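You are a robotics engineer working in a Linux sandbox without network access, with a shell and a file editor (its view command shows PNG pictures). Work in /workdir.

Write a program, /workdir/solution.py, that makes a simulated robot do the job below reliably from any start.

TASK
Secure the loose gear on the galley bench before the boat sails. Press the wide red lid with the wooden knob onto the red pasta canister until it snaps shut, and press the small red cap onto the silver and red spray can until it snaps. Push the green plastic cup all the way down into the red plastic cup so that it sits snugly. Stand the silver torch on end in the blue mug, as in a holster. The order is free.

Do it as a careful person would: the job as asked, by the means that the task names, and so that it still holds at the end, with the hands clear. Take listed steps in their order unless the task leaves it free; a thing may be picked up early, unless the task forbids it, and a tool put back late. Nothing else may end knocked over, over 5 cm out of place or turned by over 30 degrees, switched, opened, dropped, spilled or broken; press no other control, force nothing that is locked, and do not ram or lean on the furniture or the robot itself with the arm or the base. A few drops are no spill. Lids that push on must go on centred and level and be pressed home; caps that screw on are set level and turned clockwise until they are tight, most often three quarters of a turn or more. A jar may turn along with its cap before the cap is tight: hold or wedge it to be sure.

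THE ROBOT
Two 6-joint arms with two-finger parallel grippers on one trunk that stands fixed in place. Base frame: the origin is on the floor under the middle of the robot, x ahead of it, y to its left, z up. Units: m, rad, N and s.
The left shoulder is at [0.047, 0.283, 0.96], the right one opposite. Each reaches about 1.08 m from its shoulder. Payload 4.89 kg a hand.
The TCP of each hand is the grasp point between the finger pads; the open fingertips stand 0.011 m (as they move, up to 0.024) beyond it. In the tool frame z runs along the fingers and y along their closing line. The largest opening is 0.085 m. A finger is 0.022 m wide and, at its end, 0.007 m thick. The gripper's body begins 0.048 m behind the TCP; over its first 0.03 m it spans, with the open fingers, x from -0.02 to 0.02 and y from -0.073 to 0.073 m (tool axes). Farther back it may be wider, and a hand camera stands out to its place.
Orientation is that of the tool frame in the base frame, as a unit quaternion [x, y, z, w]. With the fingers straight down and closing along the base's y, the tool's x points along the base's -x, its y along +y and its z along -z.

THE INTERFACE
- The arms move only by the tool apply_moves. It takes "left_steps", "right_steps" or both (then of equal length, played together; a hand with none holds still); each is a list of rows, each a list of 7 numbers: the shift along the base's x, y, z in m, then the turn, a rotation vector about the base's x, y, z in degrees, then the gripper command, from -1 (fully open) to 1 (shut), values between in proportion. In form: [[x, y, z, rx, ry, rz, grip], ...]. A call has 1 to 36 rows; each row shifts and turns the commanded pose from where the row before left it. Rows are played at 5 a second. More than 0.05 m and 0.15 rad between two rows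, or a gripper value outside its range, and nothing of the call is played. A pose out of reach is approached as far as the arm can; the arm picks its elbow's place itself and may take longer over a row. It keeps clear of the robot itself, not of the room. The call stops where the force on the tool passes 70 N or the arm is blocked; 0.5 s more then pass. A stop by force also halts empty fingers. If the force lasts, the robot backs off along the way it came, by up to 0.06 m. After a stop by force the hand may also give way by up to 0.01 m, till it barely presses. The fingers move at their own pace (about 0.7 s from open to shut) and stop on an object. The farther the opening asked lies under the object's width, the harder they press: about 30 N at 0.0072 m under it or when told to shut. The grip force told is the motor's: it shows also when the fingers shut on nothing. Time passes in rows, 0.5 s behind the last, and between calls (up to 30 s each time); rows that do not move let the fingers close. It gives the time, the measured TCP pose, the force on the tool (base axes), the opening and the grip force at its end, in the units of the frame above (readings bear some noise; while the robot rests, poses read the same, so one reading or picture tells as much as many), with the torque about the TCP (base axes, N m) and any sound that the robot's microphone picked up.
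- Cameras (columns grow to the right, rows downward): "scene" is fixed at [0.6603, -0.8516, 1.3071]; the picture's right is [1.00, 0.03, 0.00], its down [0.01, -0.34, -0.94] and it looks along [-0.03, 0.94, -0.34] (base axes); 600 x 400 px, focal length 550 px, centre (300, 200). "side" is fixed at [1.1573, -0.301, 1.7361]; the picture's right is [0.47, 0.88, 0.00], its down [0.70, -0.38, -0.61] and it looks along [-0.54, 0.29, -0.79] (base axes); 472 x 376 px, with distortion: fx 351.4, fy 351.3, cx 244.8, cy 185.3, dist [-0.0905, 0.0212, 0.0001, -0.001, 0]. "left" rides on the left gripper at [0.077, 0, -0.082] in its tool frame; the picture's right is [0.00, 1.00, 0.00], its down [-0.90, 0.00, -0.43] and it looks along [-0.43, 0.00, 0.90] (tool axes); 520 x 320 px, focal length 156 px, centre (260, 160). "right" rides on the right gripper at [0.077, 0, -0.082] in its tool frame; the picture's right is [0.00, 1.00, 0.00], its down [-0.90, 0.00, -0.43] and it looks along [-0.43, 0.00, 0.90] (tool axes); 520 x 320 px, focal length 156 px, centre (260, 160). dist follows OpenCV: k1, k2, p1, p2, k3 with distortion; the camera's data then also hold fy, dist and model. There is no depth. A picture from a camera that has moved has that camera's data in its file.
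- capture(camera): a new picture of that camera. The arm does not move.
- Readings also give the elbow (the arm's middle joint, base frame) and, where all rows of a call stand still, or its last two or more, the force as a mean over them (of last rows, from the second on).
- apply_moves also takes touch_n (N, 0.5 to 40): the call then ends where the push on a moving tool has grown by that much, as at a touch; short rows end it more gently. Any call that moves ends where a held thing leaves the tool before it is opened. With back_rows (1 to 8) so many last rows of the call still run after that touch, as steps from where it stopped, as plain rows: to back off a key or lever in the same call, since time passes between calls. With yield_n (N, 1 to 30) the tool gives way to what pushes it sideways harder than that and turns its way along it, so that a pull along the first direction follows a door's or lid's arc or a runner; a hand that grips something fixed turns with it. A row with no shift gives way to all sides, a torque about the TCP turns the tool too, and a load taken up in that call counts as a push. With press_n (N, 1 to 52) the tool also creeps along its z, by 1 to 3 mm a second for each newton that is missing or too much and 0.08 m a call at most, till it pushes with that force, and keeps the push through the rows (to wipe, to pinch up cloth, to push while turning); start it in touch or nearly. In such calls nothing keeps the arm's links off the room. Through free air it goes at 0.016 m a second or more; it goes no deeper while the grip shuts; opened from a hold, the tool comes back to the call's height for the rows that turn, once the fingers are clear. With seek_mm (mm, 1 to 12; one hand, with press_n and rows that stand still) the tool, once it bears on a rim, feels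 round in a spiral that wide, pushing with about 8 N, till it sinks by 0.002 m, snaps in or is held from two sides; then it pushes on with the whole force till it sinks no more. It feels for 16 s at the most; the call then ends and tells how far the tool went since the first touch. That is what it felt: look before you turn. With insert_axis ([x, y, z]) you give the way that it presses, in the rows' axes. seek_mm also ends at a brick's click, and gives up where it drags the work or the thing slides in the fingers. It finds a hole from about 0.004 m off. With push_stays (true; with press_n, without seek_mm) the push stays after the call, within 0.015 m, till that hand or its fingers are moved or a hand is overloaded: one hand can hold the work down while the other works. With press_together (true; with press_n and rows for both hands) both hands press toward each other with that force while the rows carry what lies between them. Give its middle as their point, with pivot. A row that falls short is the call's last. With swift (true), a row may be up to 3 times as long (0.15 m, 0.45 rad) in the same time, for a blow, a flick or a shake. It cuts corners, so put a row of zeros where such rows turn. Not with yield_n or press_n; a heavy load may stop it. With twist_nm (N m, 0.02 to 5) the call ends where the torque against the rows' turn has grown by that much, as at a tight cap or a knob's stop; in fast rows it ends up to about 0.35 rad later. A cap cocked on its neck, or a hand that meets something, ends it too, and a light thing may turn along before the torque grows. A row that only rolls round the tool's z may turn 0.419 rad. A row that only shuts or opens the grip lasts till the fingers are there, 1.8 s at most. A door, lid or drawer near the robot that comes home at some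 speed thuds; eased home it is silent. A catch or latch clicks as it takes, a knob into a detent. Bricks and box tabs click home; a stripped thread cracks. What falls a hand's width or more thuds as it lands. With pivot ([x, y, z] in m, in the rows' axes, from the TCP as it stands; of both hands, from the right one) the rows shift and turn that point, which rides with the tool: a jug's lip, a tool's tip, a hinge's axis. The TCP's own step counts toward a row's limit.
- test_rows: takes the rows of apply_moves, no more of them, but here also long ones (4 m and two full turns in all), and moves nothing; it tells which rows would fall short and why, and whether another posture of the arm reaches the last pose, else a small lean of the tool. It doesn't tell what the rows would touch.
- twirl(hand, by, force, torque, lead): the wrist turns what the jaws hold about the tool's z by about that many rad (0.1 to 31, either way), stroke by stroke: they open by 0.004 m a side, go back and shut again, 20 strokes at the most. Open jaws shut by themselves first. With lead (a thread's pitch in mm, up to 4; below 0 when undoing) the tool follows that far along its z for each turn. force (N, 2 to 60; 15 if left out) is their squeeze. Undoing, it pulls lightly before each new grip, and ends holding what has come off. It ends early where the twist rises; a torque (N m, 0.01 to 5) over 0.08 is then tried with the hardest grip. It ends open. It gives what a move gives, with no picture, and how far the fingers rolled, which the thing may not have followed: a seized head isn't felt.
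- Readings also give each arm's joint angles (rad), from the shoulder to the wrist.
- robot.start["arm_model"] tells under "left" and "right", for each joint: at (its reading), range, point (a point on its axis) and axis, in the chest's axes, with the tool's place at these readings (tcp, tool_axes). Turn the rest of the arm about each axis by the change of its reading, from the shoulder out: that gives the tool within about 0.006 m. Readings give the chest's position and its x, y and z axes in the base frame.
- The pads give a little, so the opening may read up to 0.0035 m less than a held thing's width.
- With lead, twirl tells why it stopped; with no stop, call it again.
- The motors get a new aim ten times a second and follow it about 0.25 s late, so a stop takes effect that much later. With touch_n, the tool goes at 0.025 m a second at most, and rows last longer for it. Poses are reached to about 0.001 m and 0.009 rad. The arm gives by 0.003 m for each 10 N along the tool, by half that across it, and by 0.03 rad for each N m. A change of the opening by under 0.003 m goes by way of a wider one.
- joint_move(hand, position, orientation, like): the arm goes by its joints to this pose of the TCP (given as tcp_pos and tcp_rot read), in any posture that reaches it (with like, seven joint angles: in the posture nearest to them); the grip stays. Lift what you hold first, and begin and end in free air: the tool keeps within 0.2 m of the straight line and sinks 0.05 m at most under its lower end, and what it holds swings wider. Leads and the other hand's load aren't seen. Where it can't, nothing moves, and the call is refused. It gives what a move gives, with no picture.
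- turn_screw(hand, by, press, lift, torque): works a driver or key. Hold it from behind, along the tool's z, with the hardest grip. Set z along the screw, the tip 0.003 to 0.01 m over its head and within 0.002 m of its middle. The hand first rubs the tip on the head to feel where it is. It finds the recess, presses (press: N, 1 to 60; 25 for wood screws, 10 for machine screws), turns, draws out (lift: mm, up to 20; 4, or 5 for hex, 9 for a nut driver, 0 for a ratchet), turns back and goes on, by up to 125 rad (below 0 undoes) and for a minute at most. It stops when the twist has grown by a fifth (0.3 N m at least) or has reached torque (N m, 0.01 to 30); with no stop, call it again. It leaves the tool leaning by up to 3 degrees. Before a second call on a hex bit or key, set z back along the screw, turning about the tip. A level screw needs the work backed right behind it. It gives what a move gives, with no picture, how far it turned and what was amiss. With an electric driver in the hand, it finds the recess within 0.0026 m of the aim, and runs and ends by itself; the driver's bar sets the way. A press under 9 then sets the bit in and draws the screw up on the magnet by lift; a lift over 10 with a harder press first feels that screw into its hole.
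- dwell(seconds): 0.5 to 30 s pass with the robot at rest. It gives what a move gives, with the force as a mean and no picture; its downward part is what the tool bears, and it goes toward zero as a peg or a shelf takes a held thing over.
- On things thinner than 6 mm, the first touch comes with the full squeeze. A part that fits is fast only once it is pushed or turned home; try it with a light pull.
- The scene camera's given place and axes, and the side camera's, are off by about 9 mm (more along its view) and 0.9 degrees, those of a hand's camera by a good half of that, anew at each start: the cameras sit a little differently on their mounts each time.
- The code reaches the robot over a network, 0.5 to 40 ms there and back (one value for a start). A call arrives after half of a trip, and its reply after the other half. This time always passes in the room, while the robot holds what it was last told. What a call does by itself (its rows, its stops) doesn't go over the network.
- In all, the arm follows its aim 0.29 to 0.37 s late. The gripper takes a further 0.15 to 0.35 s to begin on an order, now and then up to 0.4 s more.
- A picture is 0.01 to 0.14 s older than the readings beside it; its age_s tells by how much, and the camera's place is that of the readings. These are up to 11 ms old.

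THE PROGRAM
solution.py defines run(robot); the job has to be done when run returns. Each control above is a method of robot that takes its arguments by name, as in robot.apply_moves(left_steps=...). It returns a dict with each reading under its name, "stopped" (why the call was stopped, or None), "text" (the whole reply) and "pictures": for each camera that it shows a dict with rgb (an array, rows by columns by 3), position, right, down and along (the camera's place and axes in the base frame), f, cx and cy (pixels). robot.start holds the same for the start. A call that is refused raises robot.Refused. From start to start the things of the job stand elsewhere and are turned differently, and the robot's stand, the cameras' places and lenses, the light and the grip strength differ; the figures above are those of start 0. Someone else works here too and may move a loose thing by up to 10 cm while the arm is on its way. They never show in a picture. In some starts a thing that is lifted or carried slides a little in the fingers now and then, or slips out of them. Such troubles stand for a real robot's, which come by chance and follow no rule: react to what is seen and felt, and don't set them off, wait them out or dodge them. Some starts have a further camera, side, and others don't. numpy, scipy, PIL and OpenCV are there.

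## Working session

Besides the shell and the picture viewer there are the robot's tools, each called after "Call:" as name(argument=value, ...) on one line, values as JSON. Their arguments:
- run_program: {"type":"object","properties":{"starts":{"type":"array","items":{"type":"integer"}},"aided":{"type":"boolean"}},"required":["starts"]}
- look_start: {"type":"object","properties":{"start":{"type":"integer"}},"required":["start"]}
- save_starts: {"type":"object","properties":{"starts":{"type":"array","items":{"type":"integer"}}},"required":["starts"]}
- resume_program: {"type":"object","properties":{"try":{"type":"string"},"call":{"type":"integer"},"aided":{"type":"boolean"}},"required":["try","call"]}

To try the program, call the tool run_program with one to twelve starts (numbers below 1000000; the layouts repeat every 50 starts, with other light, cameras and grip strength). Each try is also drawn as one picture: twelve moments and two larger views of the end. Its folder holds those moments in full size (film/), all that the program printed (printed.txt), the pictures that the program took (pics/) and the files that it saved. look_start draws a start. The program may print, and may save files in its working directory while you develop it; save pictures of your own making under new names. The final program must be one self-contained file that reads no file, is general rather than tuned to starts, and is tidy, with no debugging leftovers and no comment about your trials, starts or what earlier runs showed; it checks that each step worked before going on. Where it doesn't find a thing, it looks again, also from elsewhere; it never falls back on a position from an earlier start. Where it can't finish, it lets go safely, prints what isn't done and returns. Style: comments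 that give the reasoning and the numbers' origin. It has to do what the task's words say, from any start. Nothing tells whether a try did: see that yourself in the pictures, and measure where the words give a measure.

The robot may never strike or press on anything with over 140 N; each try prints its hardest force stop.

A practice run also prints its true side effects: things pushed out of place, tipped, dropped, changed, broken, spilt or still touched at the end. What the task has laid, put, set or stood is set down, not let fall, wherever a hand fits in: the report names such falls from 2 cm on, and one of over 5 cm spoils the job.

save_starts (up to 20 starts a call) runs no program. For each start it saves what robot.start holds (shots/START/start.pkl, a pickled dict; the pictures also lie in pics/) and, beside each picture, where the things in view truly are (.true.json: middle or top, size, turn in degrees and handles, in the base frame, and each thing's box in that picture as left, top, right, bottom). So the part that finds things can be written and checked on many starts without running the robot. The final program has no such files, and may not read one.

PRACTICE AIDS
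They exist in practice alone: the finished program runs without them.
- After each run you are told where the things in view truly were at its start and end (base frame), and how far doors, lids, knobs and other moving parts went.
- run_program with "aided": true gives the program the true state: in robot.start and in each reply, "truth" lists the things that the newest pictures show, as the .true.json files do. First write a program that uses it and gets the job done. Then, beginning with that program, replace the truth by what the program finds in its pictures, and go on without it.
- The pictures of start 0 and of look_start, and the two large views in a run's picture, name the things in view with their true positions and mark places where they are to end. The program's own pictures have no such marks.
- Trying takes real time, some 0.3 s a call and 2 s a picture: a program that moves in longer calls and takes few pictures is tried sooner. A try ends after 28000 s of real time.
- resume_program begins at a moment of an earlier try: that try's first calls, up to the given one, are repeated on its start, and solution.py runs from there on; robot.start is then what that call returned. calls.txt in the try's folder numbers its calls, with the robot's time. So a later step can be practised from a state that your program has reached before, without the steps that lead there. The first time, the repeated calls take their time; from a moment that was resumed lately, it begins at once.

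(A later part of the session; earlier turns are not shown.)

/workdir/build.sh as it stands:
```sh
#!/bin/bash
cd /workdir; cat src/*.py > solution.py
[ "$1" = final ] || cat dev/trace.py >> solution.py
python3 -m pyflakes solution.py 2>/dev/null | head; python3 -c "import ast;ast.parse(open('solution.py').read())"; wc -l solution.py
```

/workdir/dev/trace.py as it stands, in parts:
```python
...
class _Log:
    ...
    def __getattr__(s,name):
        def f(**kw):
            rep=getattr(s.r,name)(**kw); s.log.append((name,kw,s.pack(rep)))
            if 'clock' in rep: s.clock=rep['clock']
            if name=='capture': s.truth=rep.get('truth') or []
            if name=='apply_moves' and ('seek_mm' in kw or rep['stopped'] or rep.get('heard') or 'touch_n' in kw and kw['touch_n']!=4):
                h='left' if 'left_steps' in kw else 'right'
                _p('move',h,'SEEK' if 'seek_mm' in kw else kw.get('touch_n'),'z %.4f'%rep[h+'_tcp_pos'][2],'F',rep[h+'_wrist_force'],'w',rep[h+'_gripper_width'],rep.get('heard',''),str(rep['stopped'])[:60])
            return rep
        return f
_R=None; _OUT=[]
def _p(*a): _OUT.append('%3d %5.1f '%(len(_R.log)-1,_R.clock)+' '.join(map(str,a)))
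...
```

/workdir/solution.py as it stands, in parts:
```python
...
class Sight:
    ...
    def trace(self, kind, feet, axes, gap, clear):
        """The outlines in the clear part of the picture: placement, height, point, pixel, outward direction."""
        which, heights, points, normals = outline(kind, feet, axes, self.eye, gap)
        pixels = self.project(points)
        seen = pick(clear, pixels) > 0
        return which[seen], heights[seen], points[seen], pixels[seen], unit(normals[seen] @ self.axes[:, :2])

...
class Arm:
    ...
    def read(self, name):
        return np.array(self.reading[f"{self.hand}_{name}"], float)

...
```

Call:
run_program(starts=[1000,1001,1002,1003,1004,1005,1006,1007,1008,1009])

```text
start 1000: the program ran to its end; ended at 527 s after 231 calls; force stops 0; side effects: none; picture: runs/077_start1000/film.png
truly, at the start (base frame, m): canister middle [0.853, -0.199, 0.927], turned -9.0 degrees; penetrating oil can middle [0.6, 0.385, 0.941], turned -158.0 degrees; plastic cup middle [0.903, 0.277, 0.911], turned 22.0 degrees; spare beaker top [0.833, 0.044, 0.864], turned 85.0 degrees; torch middle [0.666, 0.154, 0.882], turned -22.0 degrees; mug blue top [0.601, -0.149, 0.864], turned 108.0 degrees; enamel mug middle [0.596, -0.135, 0.9], turned 108.0 degrees; lid middle [0.69, -0.36, 0.882], turned -90.0 degrees; lid middle [0.71, 0.38, 0.883], turned -90.0 degrees
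truly, at the end (base frame, m): canister middle [0.853, -0.199, 0.927], turned -9.0 degrees; penetrating oil can middle [0.6, 0.385, 0.941], turned -158.0 degrees; plastic cup middle [0.834, 0.043, 0.954], turned -127.0 degrees; spare beaker top [0.834, 0.043, 0.864], turned 85.0 degrees; torch middle [0.602, -0.153, 0.946], turned -163.0 degrees; mug blue top [0.601, -0.149, 0.864], turned 108.0 degrees; dish cloth middle [0.954, 0.23, 0.874]; plastic cup middle [0.834, 0.043, 0.91], turned 85.0 degrees; lid middle [0.6, 0.385, 1.013], turned -90.0 degrees; dish brush middle [0.835, 0.52, 0.88], turned -88.0 degrees; dish rack middle [1.085, 0.515, 0.923], turned 0.0 degrees; side plate middle [1.187, 0.24, 0.87], turned -90.0 degrees; cereal bowl middle [1.0, -0.06, 0.894], turned -90.0 degrees; top drawer unit drawer middle [0.789, 0.455, 0.743], slid to 0.0 (shut 0.0, open 0.475)
truly, parts that move: top drawer unit drawer slides from 0 (shut) to 475 (open) mm: 0 at the start, 0 to 0 on the way, 0 at the end; kitchen scale tare button slides from 0 (shut) to 2 (open) mm: -0 at the start, -0 to -0 on the way, -0 at the end; spray bottle trigger turns from 0 (shut) to 20 (open) degrees: -0 at the start, -0 to -0 on the way, -0 at the end
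Beginning again: the torch is not where it was.
Beginning again: the dish cloth has caught on the green cup.

start 1001: the program ran to its end; ended at 278 s after 132 calls; force stops 0; side effects: none; picture: runs/077_start1001/film.png
truly, at the start (base frame, m): canister middle [0.833, -0.229, 0.927], turned 178.0 degrees; penetrating oil can middle [0.632, 0.293, 0.941], turned -94.0 degrees; plastic cup middle [0.833, 0.12, 0.911], turned -21.0 degrees; spare beaker top [0.789, -0.092, 0.864], turned 35.0 degrees; torch middle [0.58, 0.118, 0.882], turned -29.0 degrees; mug blue top [0.625, -0.055, 0.864], turned -69.0 degrees; lid middle [0.66, 0.38, 0.883], turned -90.0 degrees; enamel mug middle [0.63, -0.069, 0.9], turned -69.0 degrees
truly, at the end (base frame, m): canister middle [0.832, -0.229, 0.927], turned 178.0 degrees; penetrating oil can middle [0.634, 0.293, 0.941], turned -94.0 degrees; plastic cup middle [0.789, -0.093, 0.954], turned -41.0 degrees; spare beaker top [0.79, -0.093, 0.864], turned 35.0 degrees; torch middle [0.627, -0.06, 0.946], turned 139.0 degrees; mug blue top [0.625, -0.055, 0.864], turned -69.0 degrees; lid middle [0.832, -0.229, 1.003], turned -81.0 degrees; plastic cup middle [0.79, -0.093, 0.91], turned 35.0 degrees; enamel mug middle [0.63, -0.069, 0.9], turned -69.0 degrees; cereal bowl middle [0.95, -0.06, 0.894], turned -90.0 degrees; kitchen scale middle [0.89, -0.445, 0.869], turned -90.0 degrees; kitchen scale tare button middle [0.804, -0.5, 0.879], slid to -0.0 (shut 0.0, open 0.002); funnel middle [1.065, -0.23, 0.922], turned -90.0 degrees; teaspoon middle [1.045, -0.05, 0.867], turned -85.0 degrees
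truly, parts that move: top drawer unit drawer slides from 0 (shut) to 475 (open) mm: 0 at the start, 0 to 0 on the way, 0 at the end; spray bottle trigger turns from 0 (shut) to 20 (open) degrees: -0 at the start, -0 to -0 on the way, -0 at the end; kitchen scale tare button slides from 0 (shut) to 2 (open) mm: -0 at the start, -0 to -0 on the way, -0 at the end; dial turns from 0 (shut) to 355 (open) degrees: 0 at the start, 0 to 0 on the way, 0 at the end

start 1002: the program ran to its end; ended at 251 s after 124 calls; force stops 0; side effects: none; picture: runs/077_start1002/film.png
truly, at the start (base frame, m): canister middle [0.925, -0.254, 0.927], turned 77.0 degrees; penetrating oil can middle [0.659, 0.286, 0.941], turned -98.0 degrees; plastic cup middle [0.935, 0.165, 0.911], turned 152.0 degrees; spare beaker top [0.789, -0.176, 0.864], turned -128.0 degrees; torch middle [0.546, 0.109, 0.882], turned -84.0 degrees; mug blue top [0.656, -0.057, 0.864], turned -179.0 degrees; lid middle [0.66, 0.38, 0.883], turned -90.0 degrees; enamel mug middle [0.641, -0.057, 0.9], turned -179.0 degrees
truly, at the end (base frame, m): canister middle [0.925, -0.254, 0.927], turned 77.0 degrees; penetrating oil can middle [0.66, 0.287, 0.941], turned -98.0 degrees; plastic cup middle [0.788, -0.175, 0.954], turned 132.0 degrees; spare beaker top [0.789, -0.175, 0.864], turned -128.0 degrees; torch middle [0.654, -0.058, 0.946], turned 29.0 degrees; mug blue top [0.656, -0.057, 0.864], turned -179.0 degrees; plastic cup middle [0.789, -0.175, 0.91], turned -128.0 degrees; lid middle [0.925, -0.254, 1.003], turned -80.0 degrees; enamel mug middle [0.641, -0.057, 0.9], turned -179.0 degrees; cereal bowl middle [0.95, -0.06, 0.894], turned -90.0 degrees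; kitchen scale middle [0.89, -0.445, 0.869], turned -90.0 degrees; kitchen scale tare button middle [0.804, -0.5, 0.879], slid to -0.0 (shut 0.0, open 0.002); funnel middle [1.065, -0.23, 0.922], turned -90.0 degrees; teaspoon middle [1.045, -0.05, 0.867], turned -85.0 degrees
truly, parts that move: top drawer unit drawer slides from 0 (shut) to 475 (open) mm: 0 at the start, 0 to 0 on the way, 0 at the end; spray bottle trigger turns from 0 (shut) to 20 (open) degrees: -0 at the start, -0 to -0 on the way, -0 at the end; kitchen scale tare button slides from 0 (shut) to 2 (open) mm: -0 at the start, -0 to -0 on the way, -0 at the end; pan locker door turns from 0 (shut) to 108 (open) degrees: 0 at the start, 0 to 0 on the way, 0 at the end

start 1003: the program ran to its end; ended at 373 s after 186 calls; force stops 0; side effects: none; picture: runs/077_start1003/film.png
truly, at the start (base frame, m): canister middle [0.834, -0.16, 0.927], turned -169.0 degrees; penetrating oil can middle [0.61, 0.397, 0.941], turned 4.0 degrees; plastic cup middle [0.873, 0.219, 0.911], turned 19.0 degrees; spare beaker top [0.813, -0.027, 0.864], turned -96.0 degrees; torch middle [0.655, 0.15, 0.882], turned -10.0 degrees; mug blue top [0.667, -0.189, 0.864], turned 31.0 degrees; lid middle [0.71, 0.38, 0.883], turned -90.0 degrees
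truly, at the end (base frame, m): canister middle [0.834, -0.159, 0.927], turned -169.0 degrees; penetrating oil can middle [0.61, 0.397, 0.941], turned 4.0 degrees; plastic cup middle [0.813, -0.027, 0.954], turned -11.0 degrees; spare beaker top [0.813, -0.027, 0.864], turned -95.0 degrees; torch middle [0.667, -0.193, 0.946], turned 119.0 degrees; mug blue top [0.667, -0.189, 0.864], turned 31.0 degrees; lid middle [0.834, -0.159, 1.003], turned 177.0 degrees; plastic cup middle [0.813, -0.027, 0.91], turned -95.0 degrees; enamel mug middle [0.68, -0.182, 0.9], turned 31.0 degrees; cereal bowl middle [1.0, -0.06, 0.894], turned -90.0 degrees; teaspoon middle [1.095, -0.05, 0.867], turned -85.0 degrees; funnel middle [1.115, -0.23, 0.922], turned -90.0 degrees; kitchen scale middle [0.94, -0.445, 0.869], turned -90.0 degrees
truly, parts that move: top drawer unit drawer slides from 0 (shut) to 475 (open) mm: 0 at the start, 0 to 0 on the way, 0 at the end; spray bottle trigger turns from 0 (shut) to 20 (open) degrees: -0 at the start, -0 to -0 on the way, -0 at the end; kitchen scale tare button slides from 0 (shut) to 2 (open) mm: -0 at the start, -0 to -0 on the way, -0 at the end; pan locker door turns from 0 (shut) to 108 (open) degrees: 0 at the start, 0 to 0 on the way, 0 at the end

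start 1004: the program ran to its end; ended at 261 s after 128 calls; force stops 0; side effects: none; picture: runs/077_start1004/film.png
truly, at the start (base frame, m): canister middle [0.845, -0.17, 0.927], turned 22.0 degrees; penetrating oil can middle [0.532, 0.26, 0.941], turned 21.0 degrees; plastic cup middle [0.834, 0.265, 0.911], turned -51.0 degrees; spare beaker top [0.707, 0.099, 0.864], turned 140.0 degrees; torch middle [0.508, -0.02, 0.882], turned 114.0 degrees; mug blue top [0.707, -0.054, 0.864], turned -85.0 degrees; lid middle [0.59, -0.31, 0.882], turned -90.0 degrees; enamel mug middle [0.708, -0.069, 0.9], turned -85.0 degrees; plastic cup middle [0.707, 0.099, 0.91], turned 140.0 degrees
truly, at the end (base frame, m): canister middle [0.845, -0.17, 0.927], turned 22.0 degrees; penetrating oil can middle [0.532, 0.26, 0.941], turned 21.0 degrees; plastic cup middle [0.706, 0.099, 0.954], turned -62.0 degrees; spare beaker top [0.706, 0.099, 0.864], turned 141.0 degrees; torch middle [0.706, -0.056, 0.946], turned -1.0 degrees; mug blue top [0.707, -0.054, 0.864], turned -85.0 degrees; plastic cup middle [0.706, 0.099, 0.91], turned 141.0 degrees; lid middle [0.532, 0.26, 1.013], turned -110.0 degrees; dish cloth middle [0.84, 0.281, 0.862]; enamel mug middle [0.708, -0.069, 0.9], turned -85.0 degrees; cereal bowl middle [0.9, -0.01, 0.894], turned -90.0 degrees; lid middle [0.845, -0.17, 1.003], turned 160.0 degrees; teaspoon middle [0.995, 0.0, 0.867], turned -85.0 degrees; side plate middle [1.087, 0.29, 0.87], turned -90.0 degrees
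truly, parts that move: top drawer unit drawer slides from 0 (shut) to 475 (open) mm: 0 at the start, 0 to 0 on the way, 0 at the end; kitchen scale tare button slides from 0 (shut) to 2 (open) mm: -0 at the start, -0 to -0 on the way, -0 at the end; spray bottle trigger turns from 0 (shut) to 20 (open) degrees: -0 at the start, -0 to -0 on the way, -0 at the end; second drawer unit drawer slides from 0 (shut) to 475 (open) mm: 0 at the start, 0 to 0 on the way, 0 at the end; third drawer unit drawer slides from 0 (shut) to 475 (open) mm: 0 at the start, 0 to 0 on the way, 0 at the end; pan locker door turns from 0 (shut) to 108 (open) degrees: 0 at the start, 0 to 0 on the way, 0 at the end

start 1005: the program ran to its end; ended at 270 s after 126 calls; force stops 0; side effects: none; picture: runs/077_start1005/film.png
truly, at the start (base frame, m): canister middle [0.886, -0.321, 0.927], turned 23.0 degrees; penetrating oil can middle [0.595, 0.191, 0.941], turned 122.0 degrees; plastic cup middle [0.769, -0.185, 0.91], turned 151.0 degrees; spare beaker top [0.75, -0.054, 0.864], turned 157.0 degrees; torch middle [0.613, -0.016, 0.882], turned -50.0 degrees; mug blue top [0.616, -0.278, 0.864], turned -7.0 degrees; enamel mug middle [0.631, -0.28, 0.9], turned -7.0 degrees; lid middle [0.64, -0.41, 0.882], turned -90.0 degrees; lid middle [0.66, 0.33, 0.883], turned -90.0 degrees; plastic cup middle [0.75, -0.054, 0.91], turned 157.0 degrees; kitchen scale tare button middle [0.804, -0.55, 0.879], slid to -0.0 (shut 0.0, open 0.002); kitchen scale middle [0.89, -0.495, 0.869], turned -90.0 degrees
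truly, at the end (base frame, m): canister middle [0.886, -0.321, 0.927], turned 23.0 degrees; penetrating oil can middle [0.595, 0.191, 0.941], turned 122.0 degrees; plastic cup middle [0.751, -0.055, 0.954], turned 161.0 degrees; spare beaker top [0.751, -0.055, 0.864], turned 158.0 degrees; torch middle [0.615, -0.28, 0.946], turned 109.0 degrees; mug blue top [0.616, -0.278, 0.864], turned -7.0 degrees; plastic cup middle [0.751, -0.055, 0.91], turned 158.0 degrees; lid middle [0.886, -0.321, 1.003], turned -160.0 degrees; cereal bowl middle [0.95, -0.11, 0.894], turned -90.0 degrees; enamel mug middle [0.631, -0.28, 0.9], turned -7.0 degrees; teaspoon middle [1.045, -0.1, 0.867], turned -85.0 degrees; lid middle [0.595, 0.191, 1.013], turned -100.0 degrees; funnel middle [1.065, -0.28, 0.922], turned -90.0 degrees; dish cloth middle [0.89, 0.181, 0.862]; lid middle [1.19, -0.185, 1.07], turned -90.0 degrees; flask cup middle [1.19, -0.28, 1.092], turned -90.0 degrees
truly, parts that move: kitchen scale tare button slides from 0 (shut) to 2 (open) mm: -0 at the start, -0 to -0 on the way, -0 at the end; spray bottle trigger turns from 0 (shut) to 20 (open) degrees: -0 at the start, -0 to -0 on the way, -0 at the end

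start 1006: the program ran to its end; ended at 263 s after 128 calls; force stops 0; side effects: none; picture: runs/077_start1006/film.png
truly, at the start (base frame, m): canister middle [0.912, -0.27, 0.927], turned 130.0 degrees; penetrating oil can middle [0.562, 0.195, 0.941], turned -51.0 degrees; plastic cup middle [0.803, 0.288, 0.911], turned -77.0 degrees; spare beaker top [0.777, -0.098, 0.864], turned -63.0 degrees; torch middle [0.6, 0.009, 0.882], turned -138.0 degrees; mug blue top [0.552, -0.183, 0.864], turned -37.0 degrees; enamel mug middle [0.564, -0.192, 0.9], turned -37.0 degrees; lid middle [0.66, 0.38, 0.883], turned -90.0 degrees
truly, at the end (base frame, m): canister middle [0.911, -0.271, 0.927], turned 130.0 degrees; penetrating oil can middle [0.562, 0.195, 0.941], turned -51.0 degrees; plastic cup middle [0.777, -0.098, 0.954], turned -118.0 degrees; spare beaker top [0.777, -0.098, 0.864], turned -63.0 degrees; torch middle [0.544, -0.185, 0.946], turned 10.0 degrees; mug blue top [0.552, -0.183, 0.864], turned -37.0 degrees; plastic cup middle [0.777, -0.098, 0.91], turned -63.0 degrees; lid middle [0.911, -0.271, 1.003], turned 140.0 degrees; enamel mug middle [0.564, -0.192, 0.9], turned -37.0 degrees; cereal bowl middle [0.95, -0.06, 0.894], turned -90.0 degrees; funnel middle [1.065, -0.23, 0.922], turned -90.0 degrees; teaspoon middle [1.045, -0.05, 0.867], turned -85.0 degrees; kitchen scale middle [0.89, -0.445, 0.869], turned -90.0 degrees; lid middle [0.562, 0.195, 1.013], turned -110.0 degrees; kitchen scale tare button middle [0.804, -0.5, 0.879], slid to -0.0 (shut 0.0, open 0.002)
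truly, parts that move: top drawer unit drawer slides from 0 (shut) to 475 (open) mm: 0 at the start, 0 to 0 on the way, 0 at the end; spray bottle trigger turns from 0 (shut) to 20 (open) degrees: -0 at the start, -0 to -0 on the way, -0 at the end; kitchen scale tare button slides from 0 (shut) to 2 (open) mm: -0 at the start, -0 to -0 on the way, -0 at the end; dial turns from 0 (shut) to 355 (open) degrees: 0 at the start, 0 to 0 on the way, 0 at the end

start 1007: the program ran to its end; ended at 1127 s after 477 calls; force stops 0; side effects: dish cloth was pushed out of place; picture: runs/077_start1007/film.png
truly, at the start (base frame, m): canister middle [0.812, -0.264, 0.927], turned 96.0 degrees; penetrating oil can middle [0.552, 0.179, 0.941], turned -129.0 degrees; plastic cup middle [0.907, 0.169, 0.911], turned -100.0 degrees; spare beaker top [0.701, -0.112, 0.864], turned 137.0 degrees; torch middle [0.496, 0.014, 0.882], turned -104.0 degrees; mug blue top [0.526, -0.232, 0.864], turned 176.0 degrees; lid middle [0.61, 0.33, 0.883], turned -90.0 degrees; enamel mug middle [0.511, -0.231, 0.9], turned 176.0 degrees; plastic cup middle [0.701, -0.112, 0.91], turned 137.0 degrees; dish brush middle [0.735, 0.47, 0.88], turned -88.0 degrees; lid middle [0.59, -0.41, 0.882], turned -90.0 degrees; dish cloth middle [0.84, 0.181, 0.862]
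truly, at the end (base frame, m): canister middle [0.812, -0.264, 0.927], turned 96.0 degrees; penetrating oil can middle [0.552, 0.179, 0.941], turned -129.0 degrees; plastic cup middle [0.441, 0.787, 0.039], turned 6.0 degrees; spare beaker top [0.701, -0.112, 0.864], turned 137.0 degrees; torch middle [0.528, -0.239, 0.946], turned 115.0 degrees; mug blue top [0.526, -0.232, 0.864], turned 176.0 degrees; dish cloth middle [0.86, 0.186, 0.882]; dish brush middle [0.746, 0.47, 0.88], turned -86.0 degrees; lid middle [0.593, 0.244, 0.883], turned 95.0 degrees; dish rack middle [0.985, 0.465, 0.923], turned 0.0 degrees; side plate middle [1.087, 0.19, 0.87], turned -90.0 degrees; plastic cup middle [0.701, -0.112, 0.91], turned 137.0 degrees; top drawer unit drawer middle [0.689, 0.405, 0.743], slid to 0.0 (shut 0.0, open 0.475); cereal bowl middle [0.9, -0.11, 0.894], turned -90.0 degrees
truly, parts that move: spray bottle trigger turns from 0 (shut) to 20 (open) degrees: -0 at the start, -0 to -0 on the way, -0 at the end; kitchen scale tare button slides from 0 (shut) to 2 (open) mm: -0 at the start, -0 to -0 on the way, -0 at the end; dial turns from 0 (shut) to 355 (open) degrees: 0 at the start, 0 to 0 on the way, 0 at the end; top drawer unit drawer slides from 0 (shut) to 475 (open) mm: 0 at the start, 0 to 0 on the way, 0 at the end
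Beginning again: the right hand lost its hold.
Beginning again: the right hand lost its hold.
Beginning again: the left hand lost its hold.
Beginning again: the left arm has no clear way.
Beginning again: the left arm has no clear way.
Beginning again: the left arm has no clear way.
Beginning again: there is no room for the spray can cap.
Beginning again: there is no room for the spray can cap.
Beginning again: there is no room for the spray can cap.
Beginning again: there is no room for the spray can cap.
Beginning again: there is no room for the spray can cap.
Beginning again: there is no room for the spray can cap.
Not done: press the cap onto the spray can.
Beginning again: the torch is not where it was.
Beginning again: the dish cloth has caught on the green cup.
Beginning again: the left hand lost its hold.
Beginning again: the green cup is not to be seen.
Beginning again: the green cup is not to be seen.
Beginning again: the green cup is not to be seen.
Beginning again: the green cup is not to be seen.
Beginning again: the green cup is not to be seen.
Beginning again: the green cup is not to be seen.
Beginning again: the green cup is not to be seen.
Beginning again: the green cup is not to be seen.
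Not done: push the green cup into the red cup.

start 1008: the program ran to its end; ended at 288 s after 134 calls; force stops 0; side effects: none; picture: runs/077_start1008/film.png
truly, at the start (base frame, m): canister middle [0.938, -0.306, 0.927], turned -95.0 degrees; penetrating oil can middle [0.562, 0.353, 0.941], turned 106.0 degrees; plastic cup middle [0.952, 0.1, 0.911], turned 173.0 degrees; spare beaker top [0.754, -0.084, 0.864], turned 70.0 degrees; torch middle [0.607, 0.028, 0.882], turned 1.0 degrees; mug blue top [0.789, -0.243, 0.864], turned 69.0 degrees; lid middle [0.66, 0.33, 0.883], turned -90.0 degrees; lid middle [0.64, -0.41, 0.882], turned -90.0 degrees
truly, at the end (base frame, m): canister middle [0.938, -0.306, 0.927], turned -95.0 degrees; penetrating oil can middle [0.565, 0.352, 0.941], turned 107.0 degrees; plastic cup middle [0.754, -0.085, 0.956], turned 160.0 degrees; spare beaker top [0.754, -0.085, 0.864], turned 70.0 degrees; torch middle [0.788, -0.244, 0.946], turned 45.0 degrees; mug blue top [0.789, -0.243, 0.864], turned 69.0 degrees; plastic cup middle [0.754, -0.085, 0.91], turned 70.0 degrees; enamel mug middle [0.794, -0.229, 0.9], turned 69.0 degrees; lid middle [0.938, -0.306, 1.003], turned -80.0 degrees; cereal bowl middle [0.95, -0.11, 0.894], turned -90.0 degrees; teaspoon middle [1.045, -0.1, 0.867], turned -85.0 degrees; funnel middle [1.065, -0.28, 0.922], turned -90.0 degrees; lid middle [1.19, -0.185, 1.07], turned -90.0 degrees; kitchen scale middle [0.89, -0.495, 0.869], turned -90.0 degrees; dish cloth middle [0.89, 0.181, 0.862]
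truly, parts that move: top drawer unit drawer slides from 0 (shut) to 475 (open) mm: 0 at the start, 0 to 0 on the way, 0 at the end; spray bottle trigger turns from 0 (shut) to 20 (open) degrees: -0 at the start, -0 to -0 on the way, -0 at the end; kitchen scale tare button slides from 0 (shut) to 2 (open) mm: -0 at the start, -0 to -0 on the way, -0 at the end; pan locker door turns from 0 (shut) to 108 (open) degrees: 0 at the start, 0 to 0 on the way, 0 at the end

start 1009: the program ran to its end; ended at 978 s after 382 calls; force stops 0; side effects: torch on the floor; torch was dropped, not set down; picture: runs/077_start1009/film.png
truly, at the start (base frame, m): canister middle [0.916, -0.231, 0.927], turned 4.0 degrees; penetrating oil can middle [0.69, 0.534, 0.941], turned -15.0 degrees; plastic cup middle [0.79, 0.276, 0.911], turned -142.0 degrees; spare beaker top [0.783, -0.021, 0.864], turned 39.0 degrees; torch middle [0.61, 0.311, 0.882], turned 12.0 degrees; mug blue top [0.541, -0.152, 0.864], turned -62.0 degrees; enamel mug middle [0.548, -0.165, 0.9], turned -62.0 degrees; lid middle [0.64, -0.31, 0.882], turned -90.0 degrees; plastic cup middle [0.783, -0.021, 0.91], turned 39.0 degrees; lid middle [0.66, 0.43, 0.883], turned -90.0 degrees
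truly, at the end (base frame, m): canister middle [0.916, -0.231, 0.927], turned 4.0 degrees; penetrating oil can middle [0.691, 0.535, 0.941], turned -15.0 degrees; plastic cup middle [0.781, -0.021, 0.954], turned -175.0 degrees; spare beaker top [0.781, -0.021, 0.864], turned 38.0 degrees; torch middle [0.342, -0.052, 0.022], turned 171.0 degrees; mug blue top [0.541, -0.152, 0.864], turned -62.0 degrees; plastic cup middle [0.781, -0.021, 0.91], turned 38.0 degrees; cereal bowl middle [0.95, -0.01, 0.894], turned -90.0 degrees; lid middle [0.916, -0.231, 1.003], turned -81.0 degrees; teaspoon middle [1.045, 0.0, 0.867], turned -85.0 degrees; dish cloth middle [0.89, 0.281, 0.862]; lid middle [1.19, -0.085, 1.07], turned -90.0 degrees; funnel middle [1.065, -0.18, 0.922], turned -90.0 degrees; enamel mug middle [0.548, -0.165, 0.9], turned -62.0 degrees; water bottle middle [1.19, -0.085, 0.966], turned -90.0 degrees; flask cup middle [1.19, -0.18, 1.092], turned -90.0 degrees
truly, parts that move: top drawer unit drawer slides from 0 (shut) to 475 (open) mm: 0 at the start, 0 to 0 on the way, 0 at the end; spray bottle trigger turns from 0 (shut) to 20 (open) degrees: -0 at the start, -0 to -0 on the way, -0 at the end; kitchen scale tare button slides from 0 (shut) to 2 (open) mm: -0 at the start, -0 to -0 on the way, -0 at the end; dial turns from 0 (shut) to 355 (open) degrees: 0 at the start, 0 to 0 on the way, 0 at the end
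Beginning again: the right hand lost its hold.
Beginning again: the right hand lost its hold.
Beginning again: the torch is not to be seen.
Beginning again: the torch is not where it was.
Beginning again: the torch is not to be seen.
Beginning again: the torch is not to be seen.
Beginning again: the torch is not to be seen.
Beginning again: the torch is not to be seen.
Beginning again: the right arm was stopped: stopped in row 5 (right hand): the force on the tool changed by as much as was asked; the commanded pose now lies on the row's line, as far along as the tool got.
Beginning again: the torch is not where it was.
Beginning again: the torch is not to be seen.
Not done: stand the torch in the mug.
```

```bash
cd /workdir; ls runs/077_start1009 runs/077_start1009/film; ls runs/077_start1009/pics | head -5; grep -n -i -E "left the tool|thud" runs/077_start1009/calls.txt | cut -c1-260 | head; sed -n 84,92p runs/077_start1009/calls.txt | cut -c1-260;  grep -n -i -E "left the tool|thud" runs/077_start1007/calls.txt | cut -c1-260
```

```text
runs/077_start1009:
calls.txt
film
film.png
pics
printed.txt
solution.py

runs/077_start1009/film:
00_0s.png
01_35s.png
02_93s.png
03_124s.png
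04_162s.png
05_234s.png
06_293s.png
07_418s.png
08_523s.png
09_652s.png
10_901s.png
11_978s.png
000_left.json
000_left.png
000_right.json
000_right.png
000_scene.json
84 185.8 s apply_moves
85 190.0 s apply_moves
86 191.5 s apply_moves
87 193.2 s apply_moves
88 197.6 s apply_moves
89 197.6 s capture
90 199.8 s apply_moves
91 199.8 s capture
92 201.6 s apply_moves
```

View /workdir/runs/077_start1009/film.png

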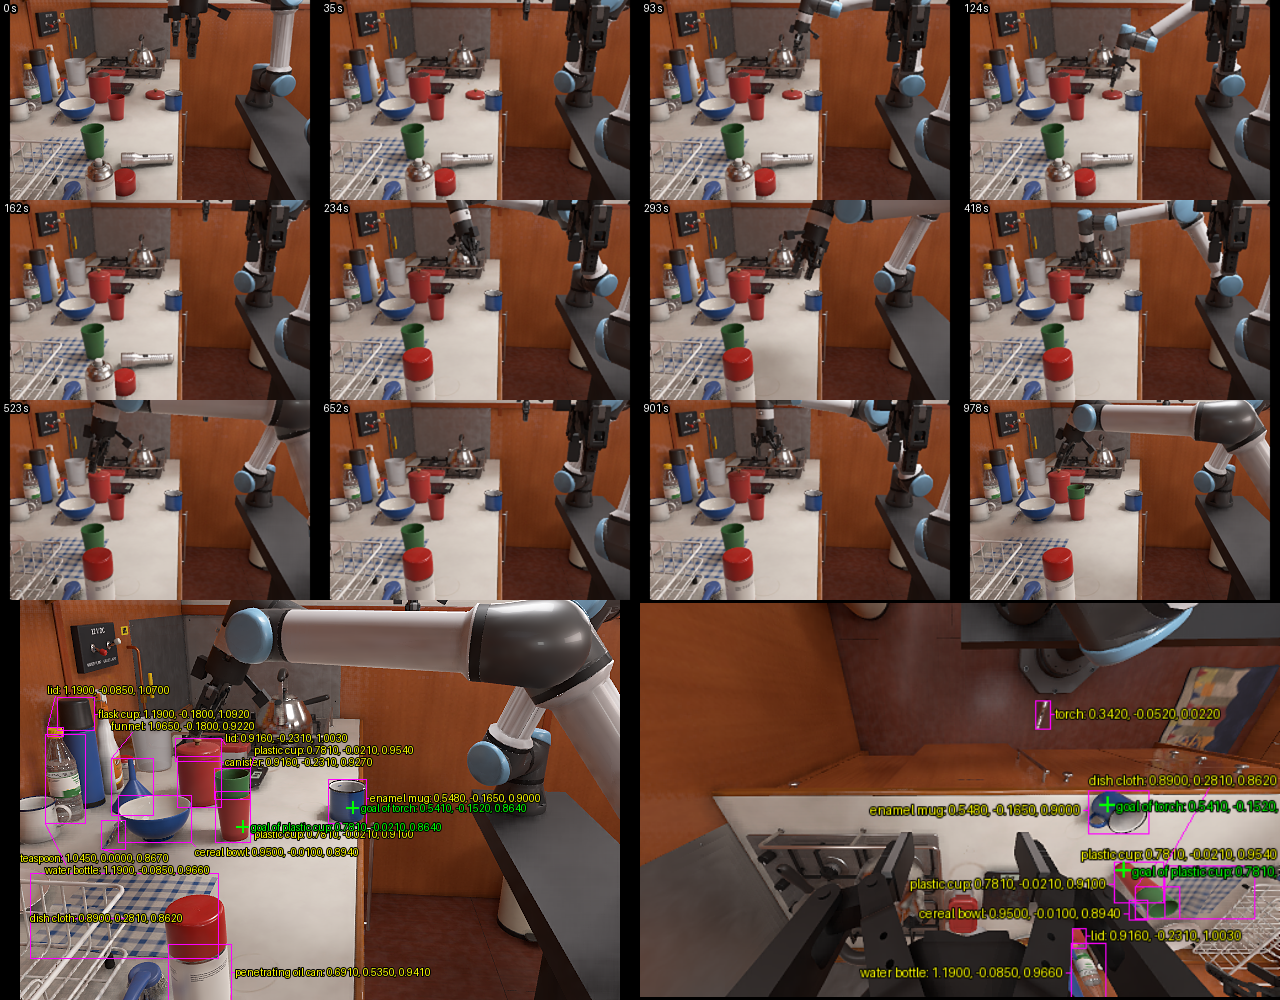

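View /workdir/runs/077_start1007/film.png

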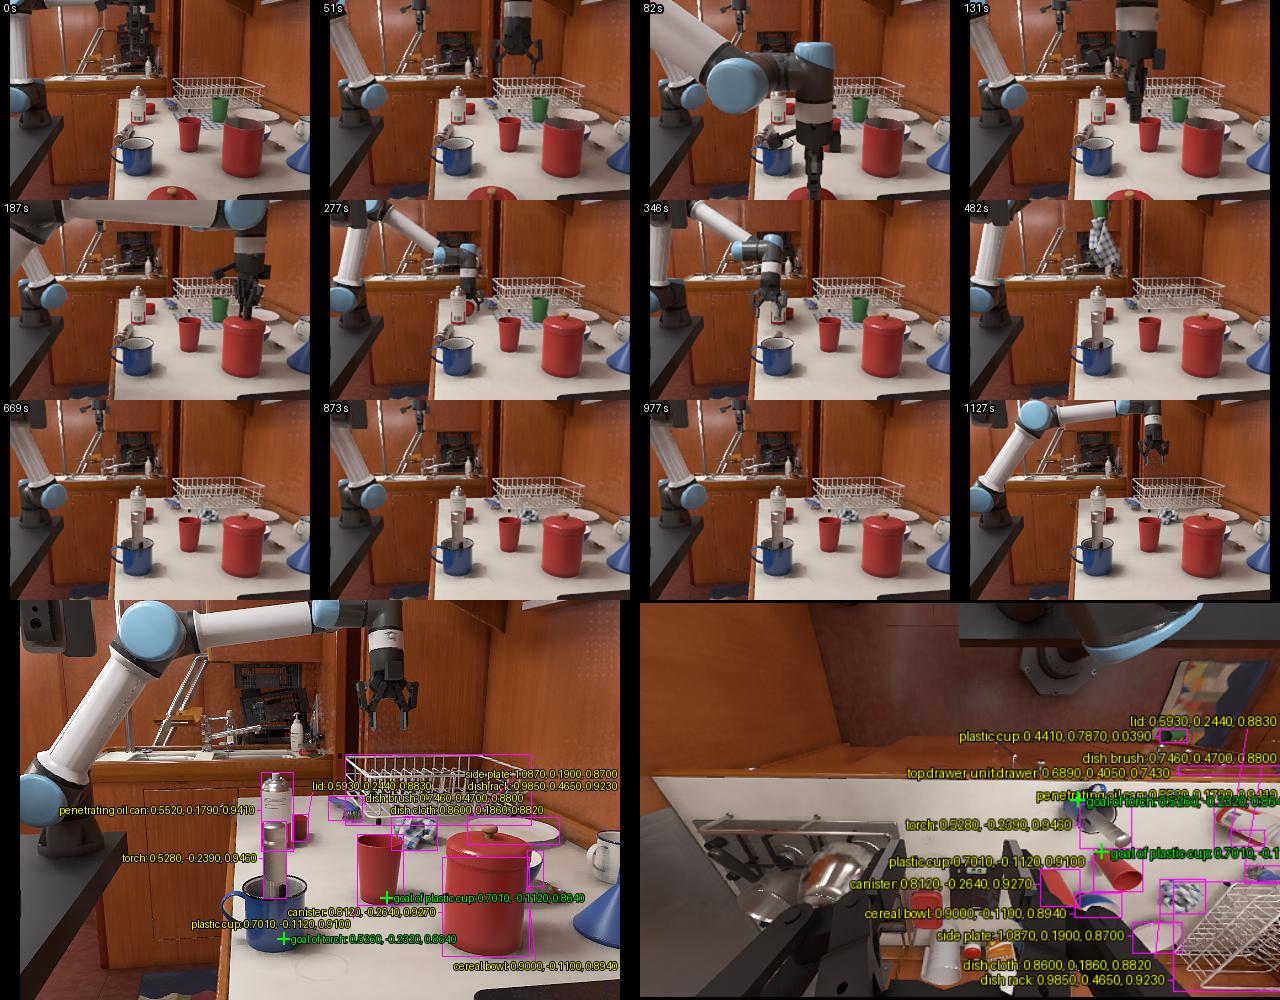

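```bash
cd /workdir; python3 - <<'E'
s=open('dev/trace.py').read()
if 'LIMIT' not in s:
    s=s.replace("            rep=getattr(s.r,name)(**kw); s.log","            if len(s.log)>LIMIT[0] or sum('not to be seen' in l for l in _OUT)>=2: raise RuntimeError('cut')\n            rep=getattr(s.r,name)(**kw); s.log")
    s=s.replace("_R=None; _OUT=[]","_R=None; _OUT=[]; LIMIT=[9999]")
    open('dev/trace.py','w').write(s)
E
./build.sh; echo "LIMIT[0]=135" >> solution.py
```

```text
1824 solution.py
```

Call:
run_program(starts=[1007,1009], aided=true)

```text
start 1007: the program ran to its end; ended at 299 s after 135 calls; force stops 0; side effects: torch is still touched; picture: runs/078_start1007/film.png
truly, at the start (base frame, m): canister middle [0.812, -0.264, 0.927], turned 96.0 degrees; penetrating oil can middle [0.552, 0.179, 0.941], turned -129.0 degrees; plastic cup middle [0.907, 0.169, 0.911], turned -100.0 degrees; spare beaker top [0.701, -0.112, 0.864], turned 137.0 degrees; torch middle [0.496, 0.014, 0.882], turned -104.0 degrees; mug blue top [0.526, -0.232, 0.864], turned 176.0 degrees; lid middle [0.61, 0.33, 0.883], turned -90.0 degrees; enamel mug middle [0.511, -0.231, 0.9], turned 176.0 degrees; plastic cup middle [0.701, -0.112, 0.91], turned 137.0 degrees; dish brush middle [0.735, 0.47, 0.88], turned -88.0 degrees; lid middle [0.59, -0.41, 0.882], turned -90.0 degrees; dish cloth middle [0.84, 0.181, 0.862]
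truly, at the end (base frame, m): canister middle [0.811, -0.264, 0.927], turned 96.0 degrees; penetrating oil can middle [0.552, 0.179, 0.941], turned -129.0 degrees; plastic cup middle [0.907, 0.169, 0.911], turned -100.0 degrees; spare beaker top [0.701, -0.112, 0.864], turned 137.0 degrees; torch middle [0.659, 0.028, 0.943], turned -88.0 degrees; mug blue top [0.526, -0.232, 0.864], turned 176.0 degrees; plastic cup middle [0.701, -0.112, 0.91], turned 137.0 degrees; lid middle [0.552, 0.179, 1.013], turned -110.0 degrees; dish cloth middle [0.84, 0.181, 0.862]; cereal bowl middle [0.9, -0.11, 0.894], turned -90.0 degrees; enamel mug middle [0.511, -0.231, 0.9], turned 176.0 degrees; lid middle [0.811, -0.264, 1.003], turned -67.0 degrees; teaspoon middle [0.995, -0.1, 0.867], turned -85.0 degrees; dish brush middle [0.735, 0.47, 0.88], turned -88.0 degrees
truly, parts that move: spray bottle trigger turns from 0 (shut) to 20 (open) degrees: -0 at the start, -0 to -0 on the way, -0 at the end; kitchen scale tare button slides from 0 (shut) to 2 (open) mm: -0 at the start, -0 to -0 on the way, -0 at the end; pan locker door turns from 0 (shut) to 108 (open) degrees: 0 at the start, 0 to 0 on the way, 0 at the end
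Beginning again: the right hand lost its hold.
Beginning again: the torch has slipped out of the fingers.
Traceback (most recent call last):
  File "solution.py", line 1820, in run
    try: _run(_R)
         ~~~~^^^^
  File "solution.py", line 1716, in run
    if not galley.finish(job):
           ~~~~~~~~~~~~~^^^^^
  File "solution.py", line 1461, in finish
    if self.do(job):
       ~~~~~~~^^^^^
  File "solution.py", line 1535, in do
    return super().do(job)
           ~~~~~~~~~~^^^^^
  File "solution.py", line 1438, in do
    self.fetch(job)
    ~~~~~~~~~~^^^^^
  File "solution.py", line 1224, in fetch
    self.set_down(job, arm, rest)
    ~~~~~~~~~~~~~^^^^^^^^^^^^^^^^
  File "solution.py", line 1792, in g
    fn(self,*a); return f(self,*a,**k)
                        ~^^^^^^^^^^^^^
  File "solution.py", line 1273, in set_down
    self.measure_load(arm, self.look(arm))
                           ~~~~~~~~~^^^^^
  File "solution.py", line 1762, in g
    r=f(self,*a,**k); after(self,r,*a); return r
  File "solution.py", line 1009, in look
    picture = self.robot.capture(camera=arm.hand)["pictures"][arm.hand]
              ~~~~~~~~~~~~~~~~~~^^^^^^^^^^^^^^^^^
  File "solution.py", line 1736, in f
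    if len(s.log)>LIMIT[0] or sum('not to be seen' in l for l in _OUT)>=2: raise RuntimeError('cut')
                                                                           ^^^^^^^^^^^^^^^^^^^^^^^^^
RuntimeError: cut

start 1009: the program ran to its end; ended at 289 s after 135 calls; force stops 0; side effects: none; picture: runs/078_start1009/film.png
truly, at the start (base frame, m): canister middle [0.916, -0.231, 0.927], turned 4.0 degrees; penetrating oil can middle [0.69, 0.534, 0.941], turned -15.0 degrees; plastic cup middle [0.79, 0.276, 0.911], turned -142.0 degrees; spare beaker top [0.783, -0.021, 0.864], turned 39.0 degrees; torch middle [0.61, 0.311, 0.882], turned 12.0 degrees; mug blue top [0.541, -0.152, 0.864], turned -62.0 degrees; enamel mug middle [0.548, -0.165, 0.9], turned -62.0 degrees; lid middle [0.64, -0.31, 0.882], turned -90.0 degrees; plastic cup middle [0.783, -0.021, 0.91], turned 39.0 degrees; lid middle [0.66, 0.43, 0.883], turned -90.0 degrees
truly, at the end (base frame, m): canister middle [0.916, -0.231, 0.927], turned 4.0 degrees; penetrating oil can middle [0.691, 0.534, 0.941], turned -14.0 degrees; plastic cup middle [0.782, -0.022, 0.956], turned 178.0 degrees; spare beaker top [0.782, -0.022, 0.864], turned 38.0 degrees; torch middle [0.544, -0.154, 0.946], turned 132.0 degrees; mug blue top [0.541, -0.152, 0.864], turned -62.0 degrees; plastic cup middle [0.782, -0.022, 0.91], turned 38.0 degrees; cereal bowl middle [0.95, -0.01, 0.894], turned -90.0 degrees; lid middle [0.916, -0.231, 1.003], turned -80.0 degrees; teaspoon middle [1.045, 0.0, 0.867], turned -85.0 degrees; dish cloth middle [0.89, 0.281, 0.862]; funnel middle [1.065, -0.18, 0.922], turned -90.0 degrees; enamel mug middle [0.548, -0.165, 0.9], turned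 -62.0 degrees; lid middle [1.19, -0.085, 1.07], turned -90.0 degrees; water bottle middle [1.19, -0.085, 0.966], turned -90.0 degrees; enamel mug middle [1.19, 0.015, 0.9], turned -170.0 degrees
truly, parts that move: top drawer unit drawer slides from 0 (shut) to 475 (open) mm: 0 at the start, 0 to 0 on the way, 0 at the end; spray bottle trigger turns from 0 (shut) to 20 (open) degrees: -0 at the start, -0 to -0 on the way, -0 at the end; kitchen scale tare button slides from 0 (shut) to 2 (open) mm: -0 at the start, -0 to -0 on the way, -0 at the end; dial turns from 0 (shut) to 355 (open) degrees: 0 at the start, 0 to 0 on the way, 0 at the end
Traceback (most recent call last):
  File "solution.py", line 1820, in run
    try: _run(_R)
         ~~~~^^^^
  File "solution.py", line 1722, in run
    galley.rise(arm, arm.safe_height)
    ~~~~~~~~~~~^^^^^^^^^^^^^^^^^^^^^^
  File "solution.py", line 997, in rise
    arm.move(highest(arm.hand, arm.pose, height))
    ~~~~~~~~^^^^^^^^^^^^^^^^^^^^^^^^^^^^^^^^^^^^^
  File "solution.py", line 757, in move
    stopped = self.follow(self.path(corners), **({"touch_n": guard} if guard else {}))
  File "solution.py", line 733, in follow
    stopped = self.send(rows[first:first + 36], **options)
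  File "solution.py", line 723, in send
    self.reading = self.robot.apply_moves(**{f"{self.hand}_steps": steps}, **options)
                   ~~~~~~~~~~~~~~~~~~~~~~^^^^^^^^^^^^^^^^^^^^^^^^^^^^^^^^^^^^^^^^^^^^
  File "solution.py", line 1736, in f
    if len(s.log)>LIMIT[0] or sum('not to be seen' in l for l in _OUT)>=2: raise RuntimeError('cut')
                                                                           ^^^^^^^^^^^^^^^^^^^^^^^^^
RuntimeError: cut
```

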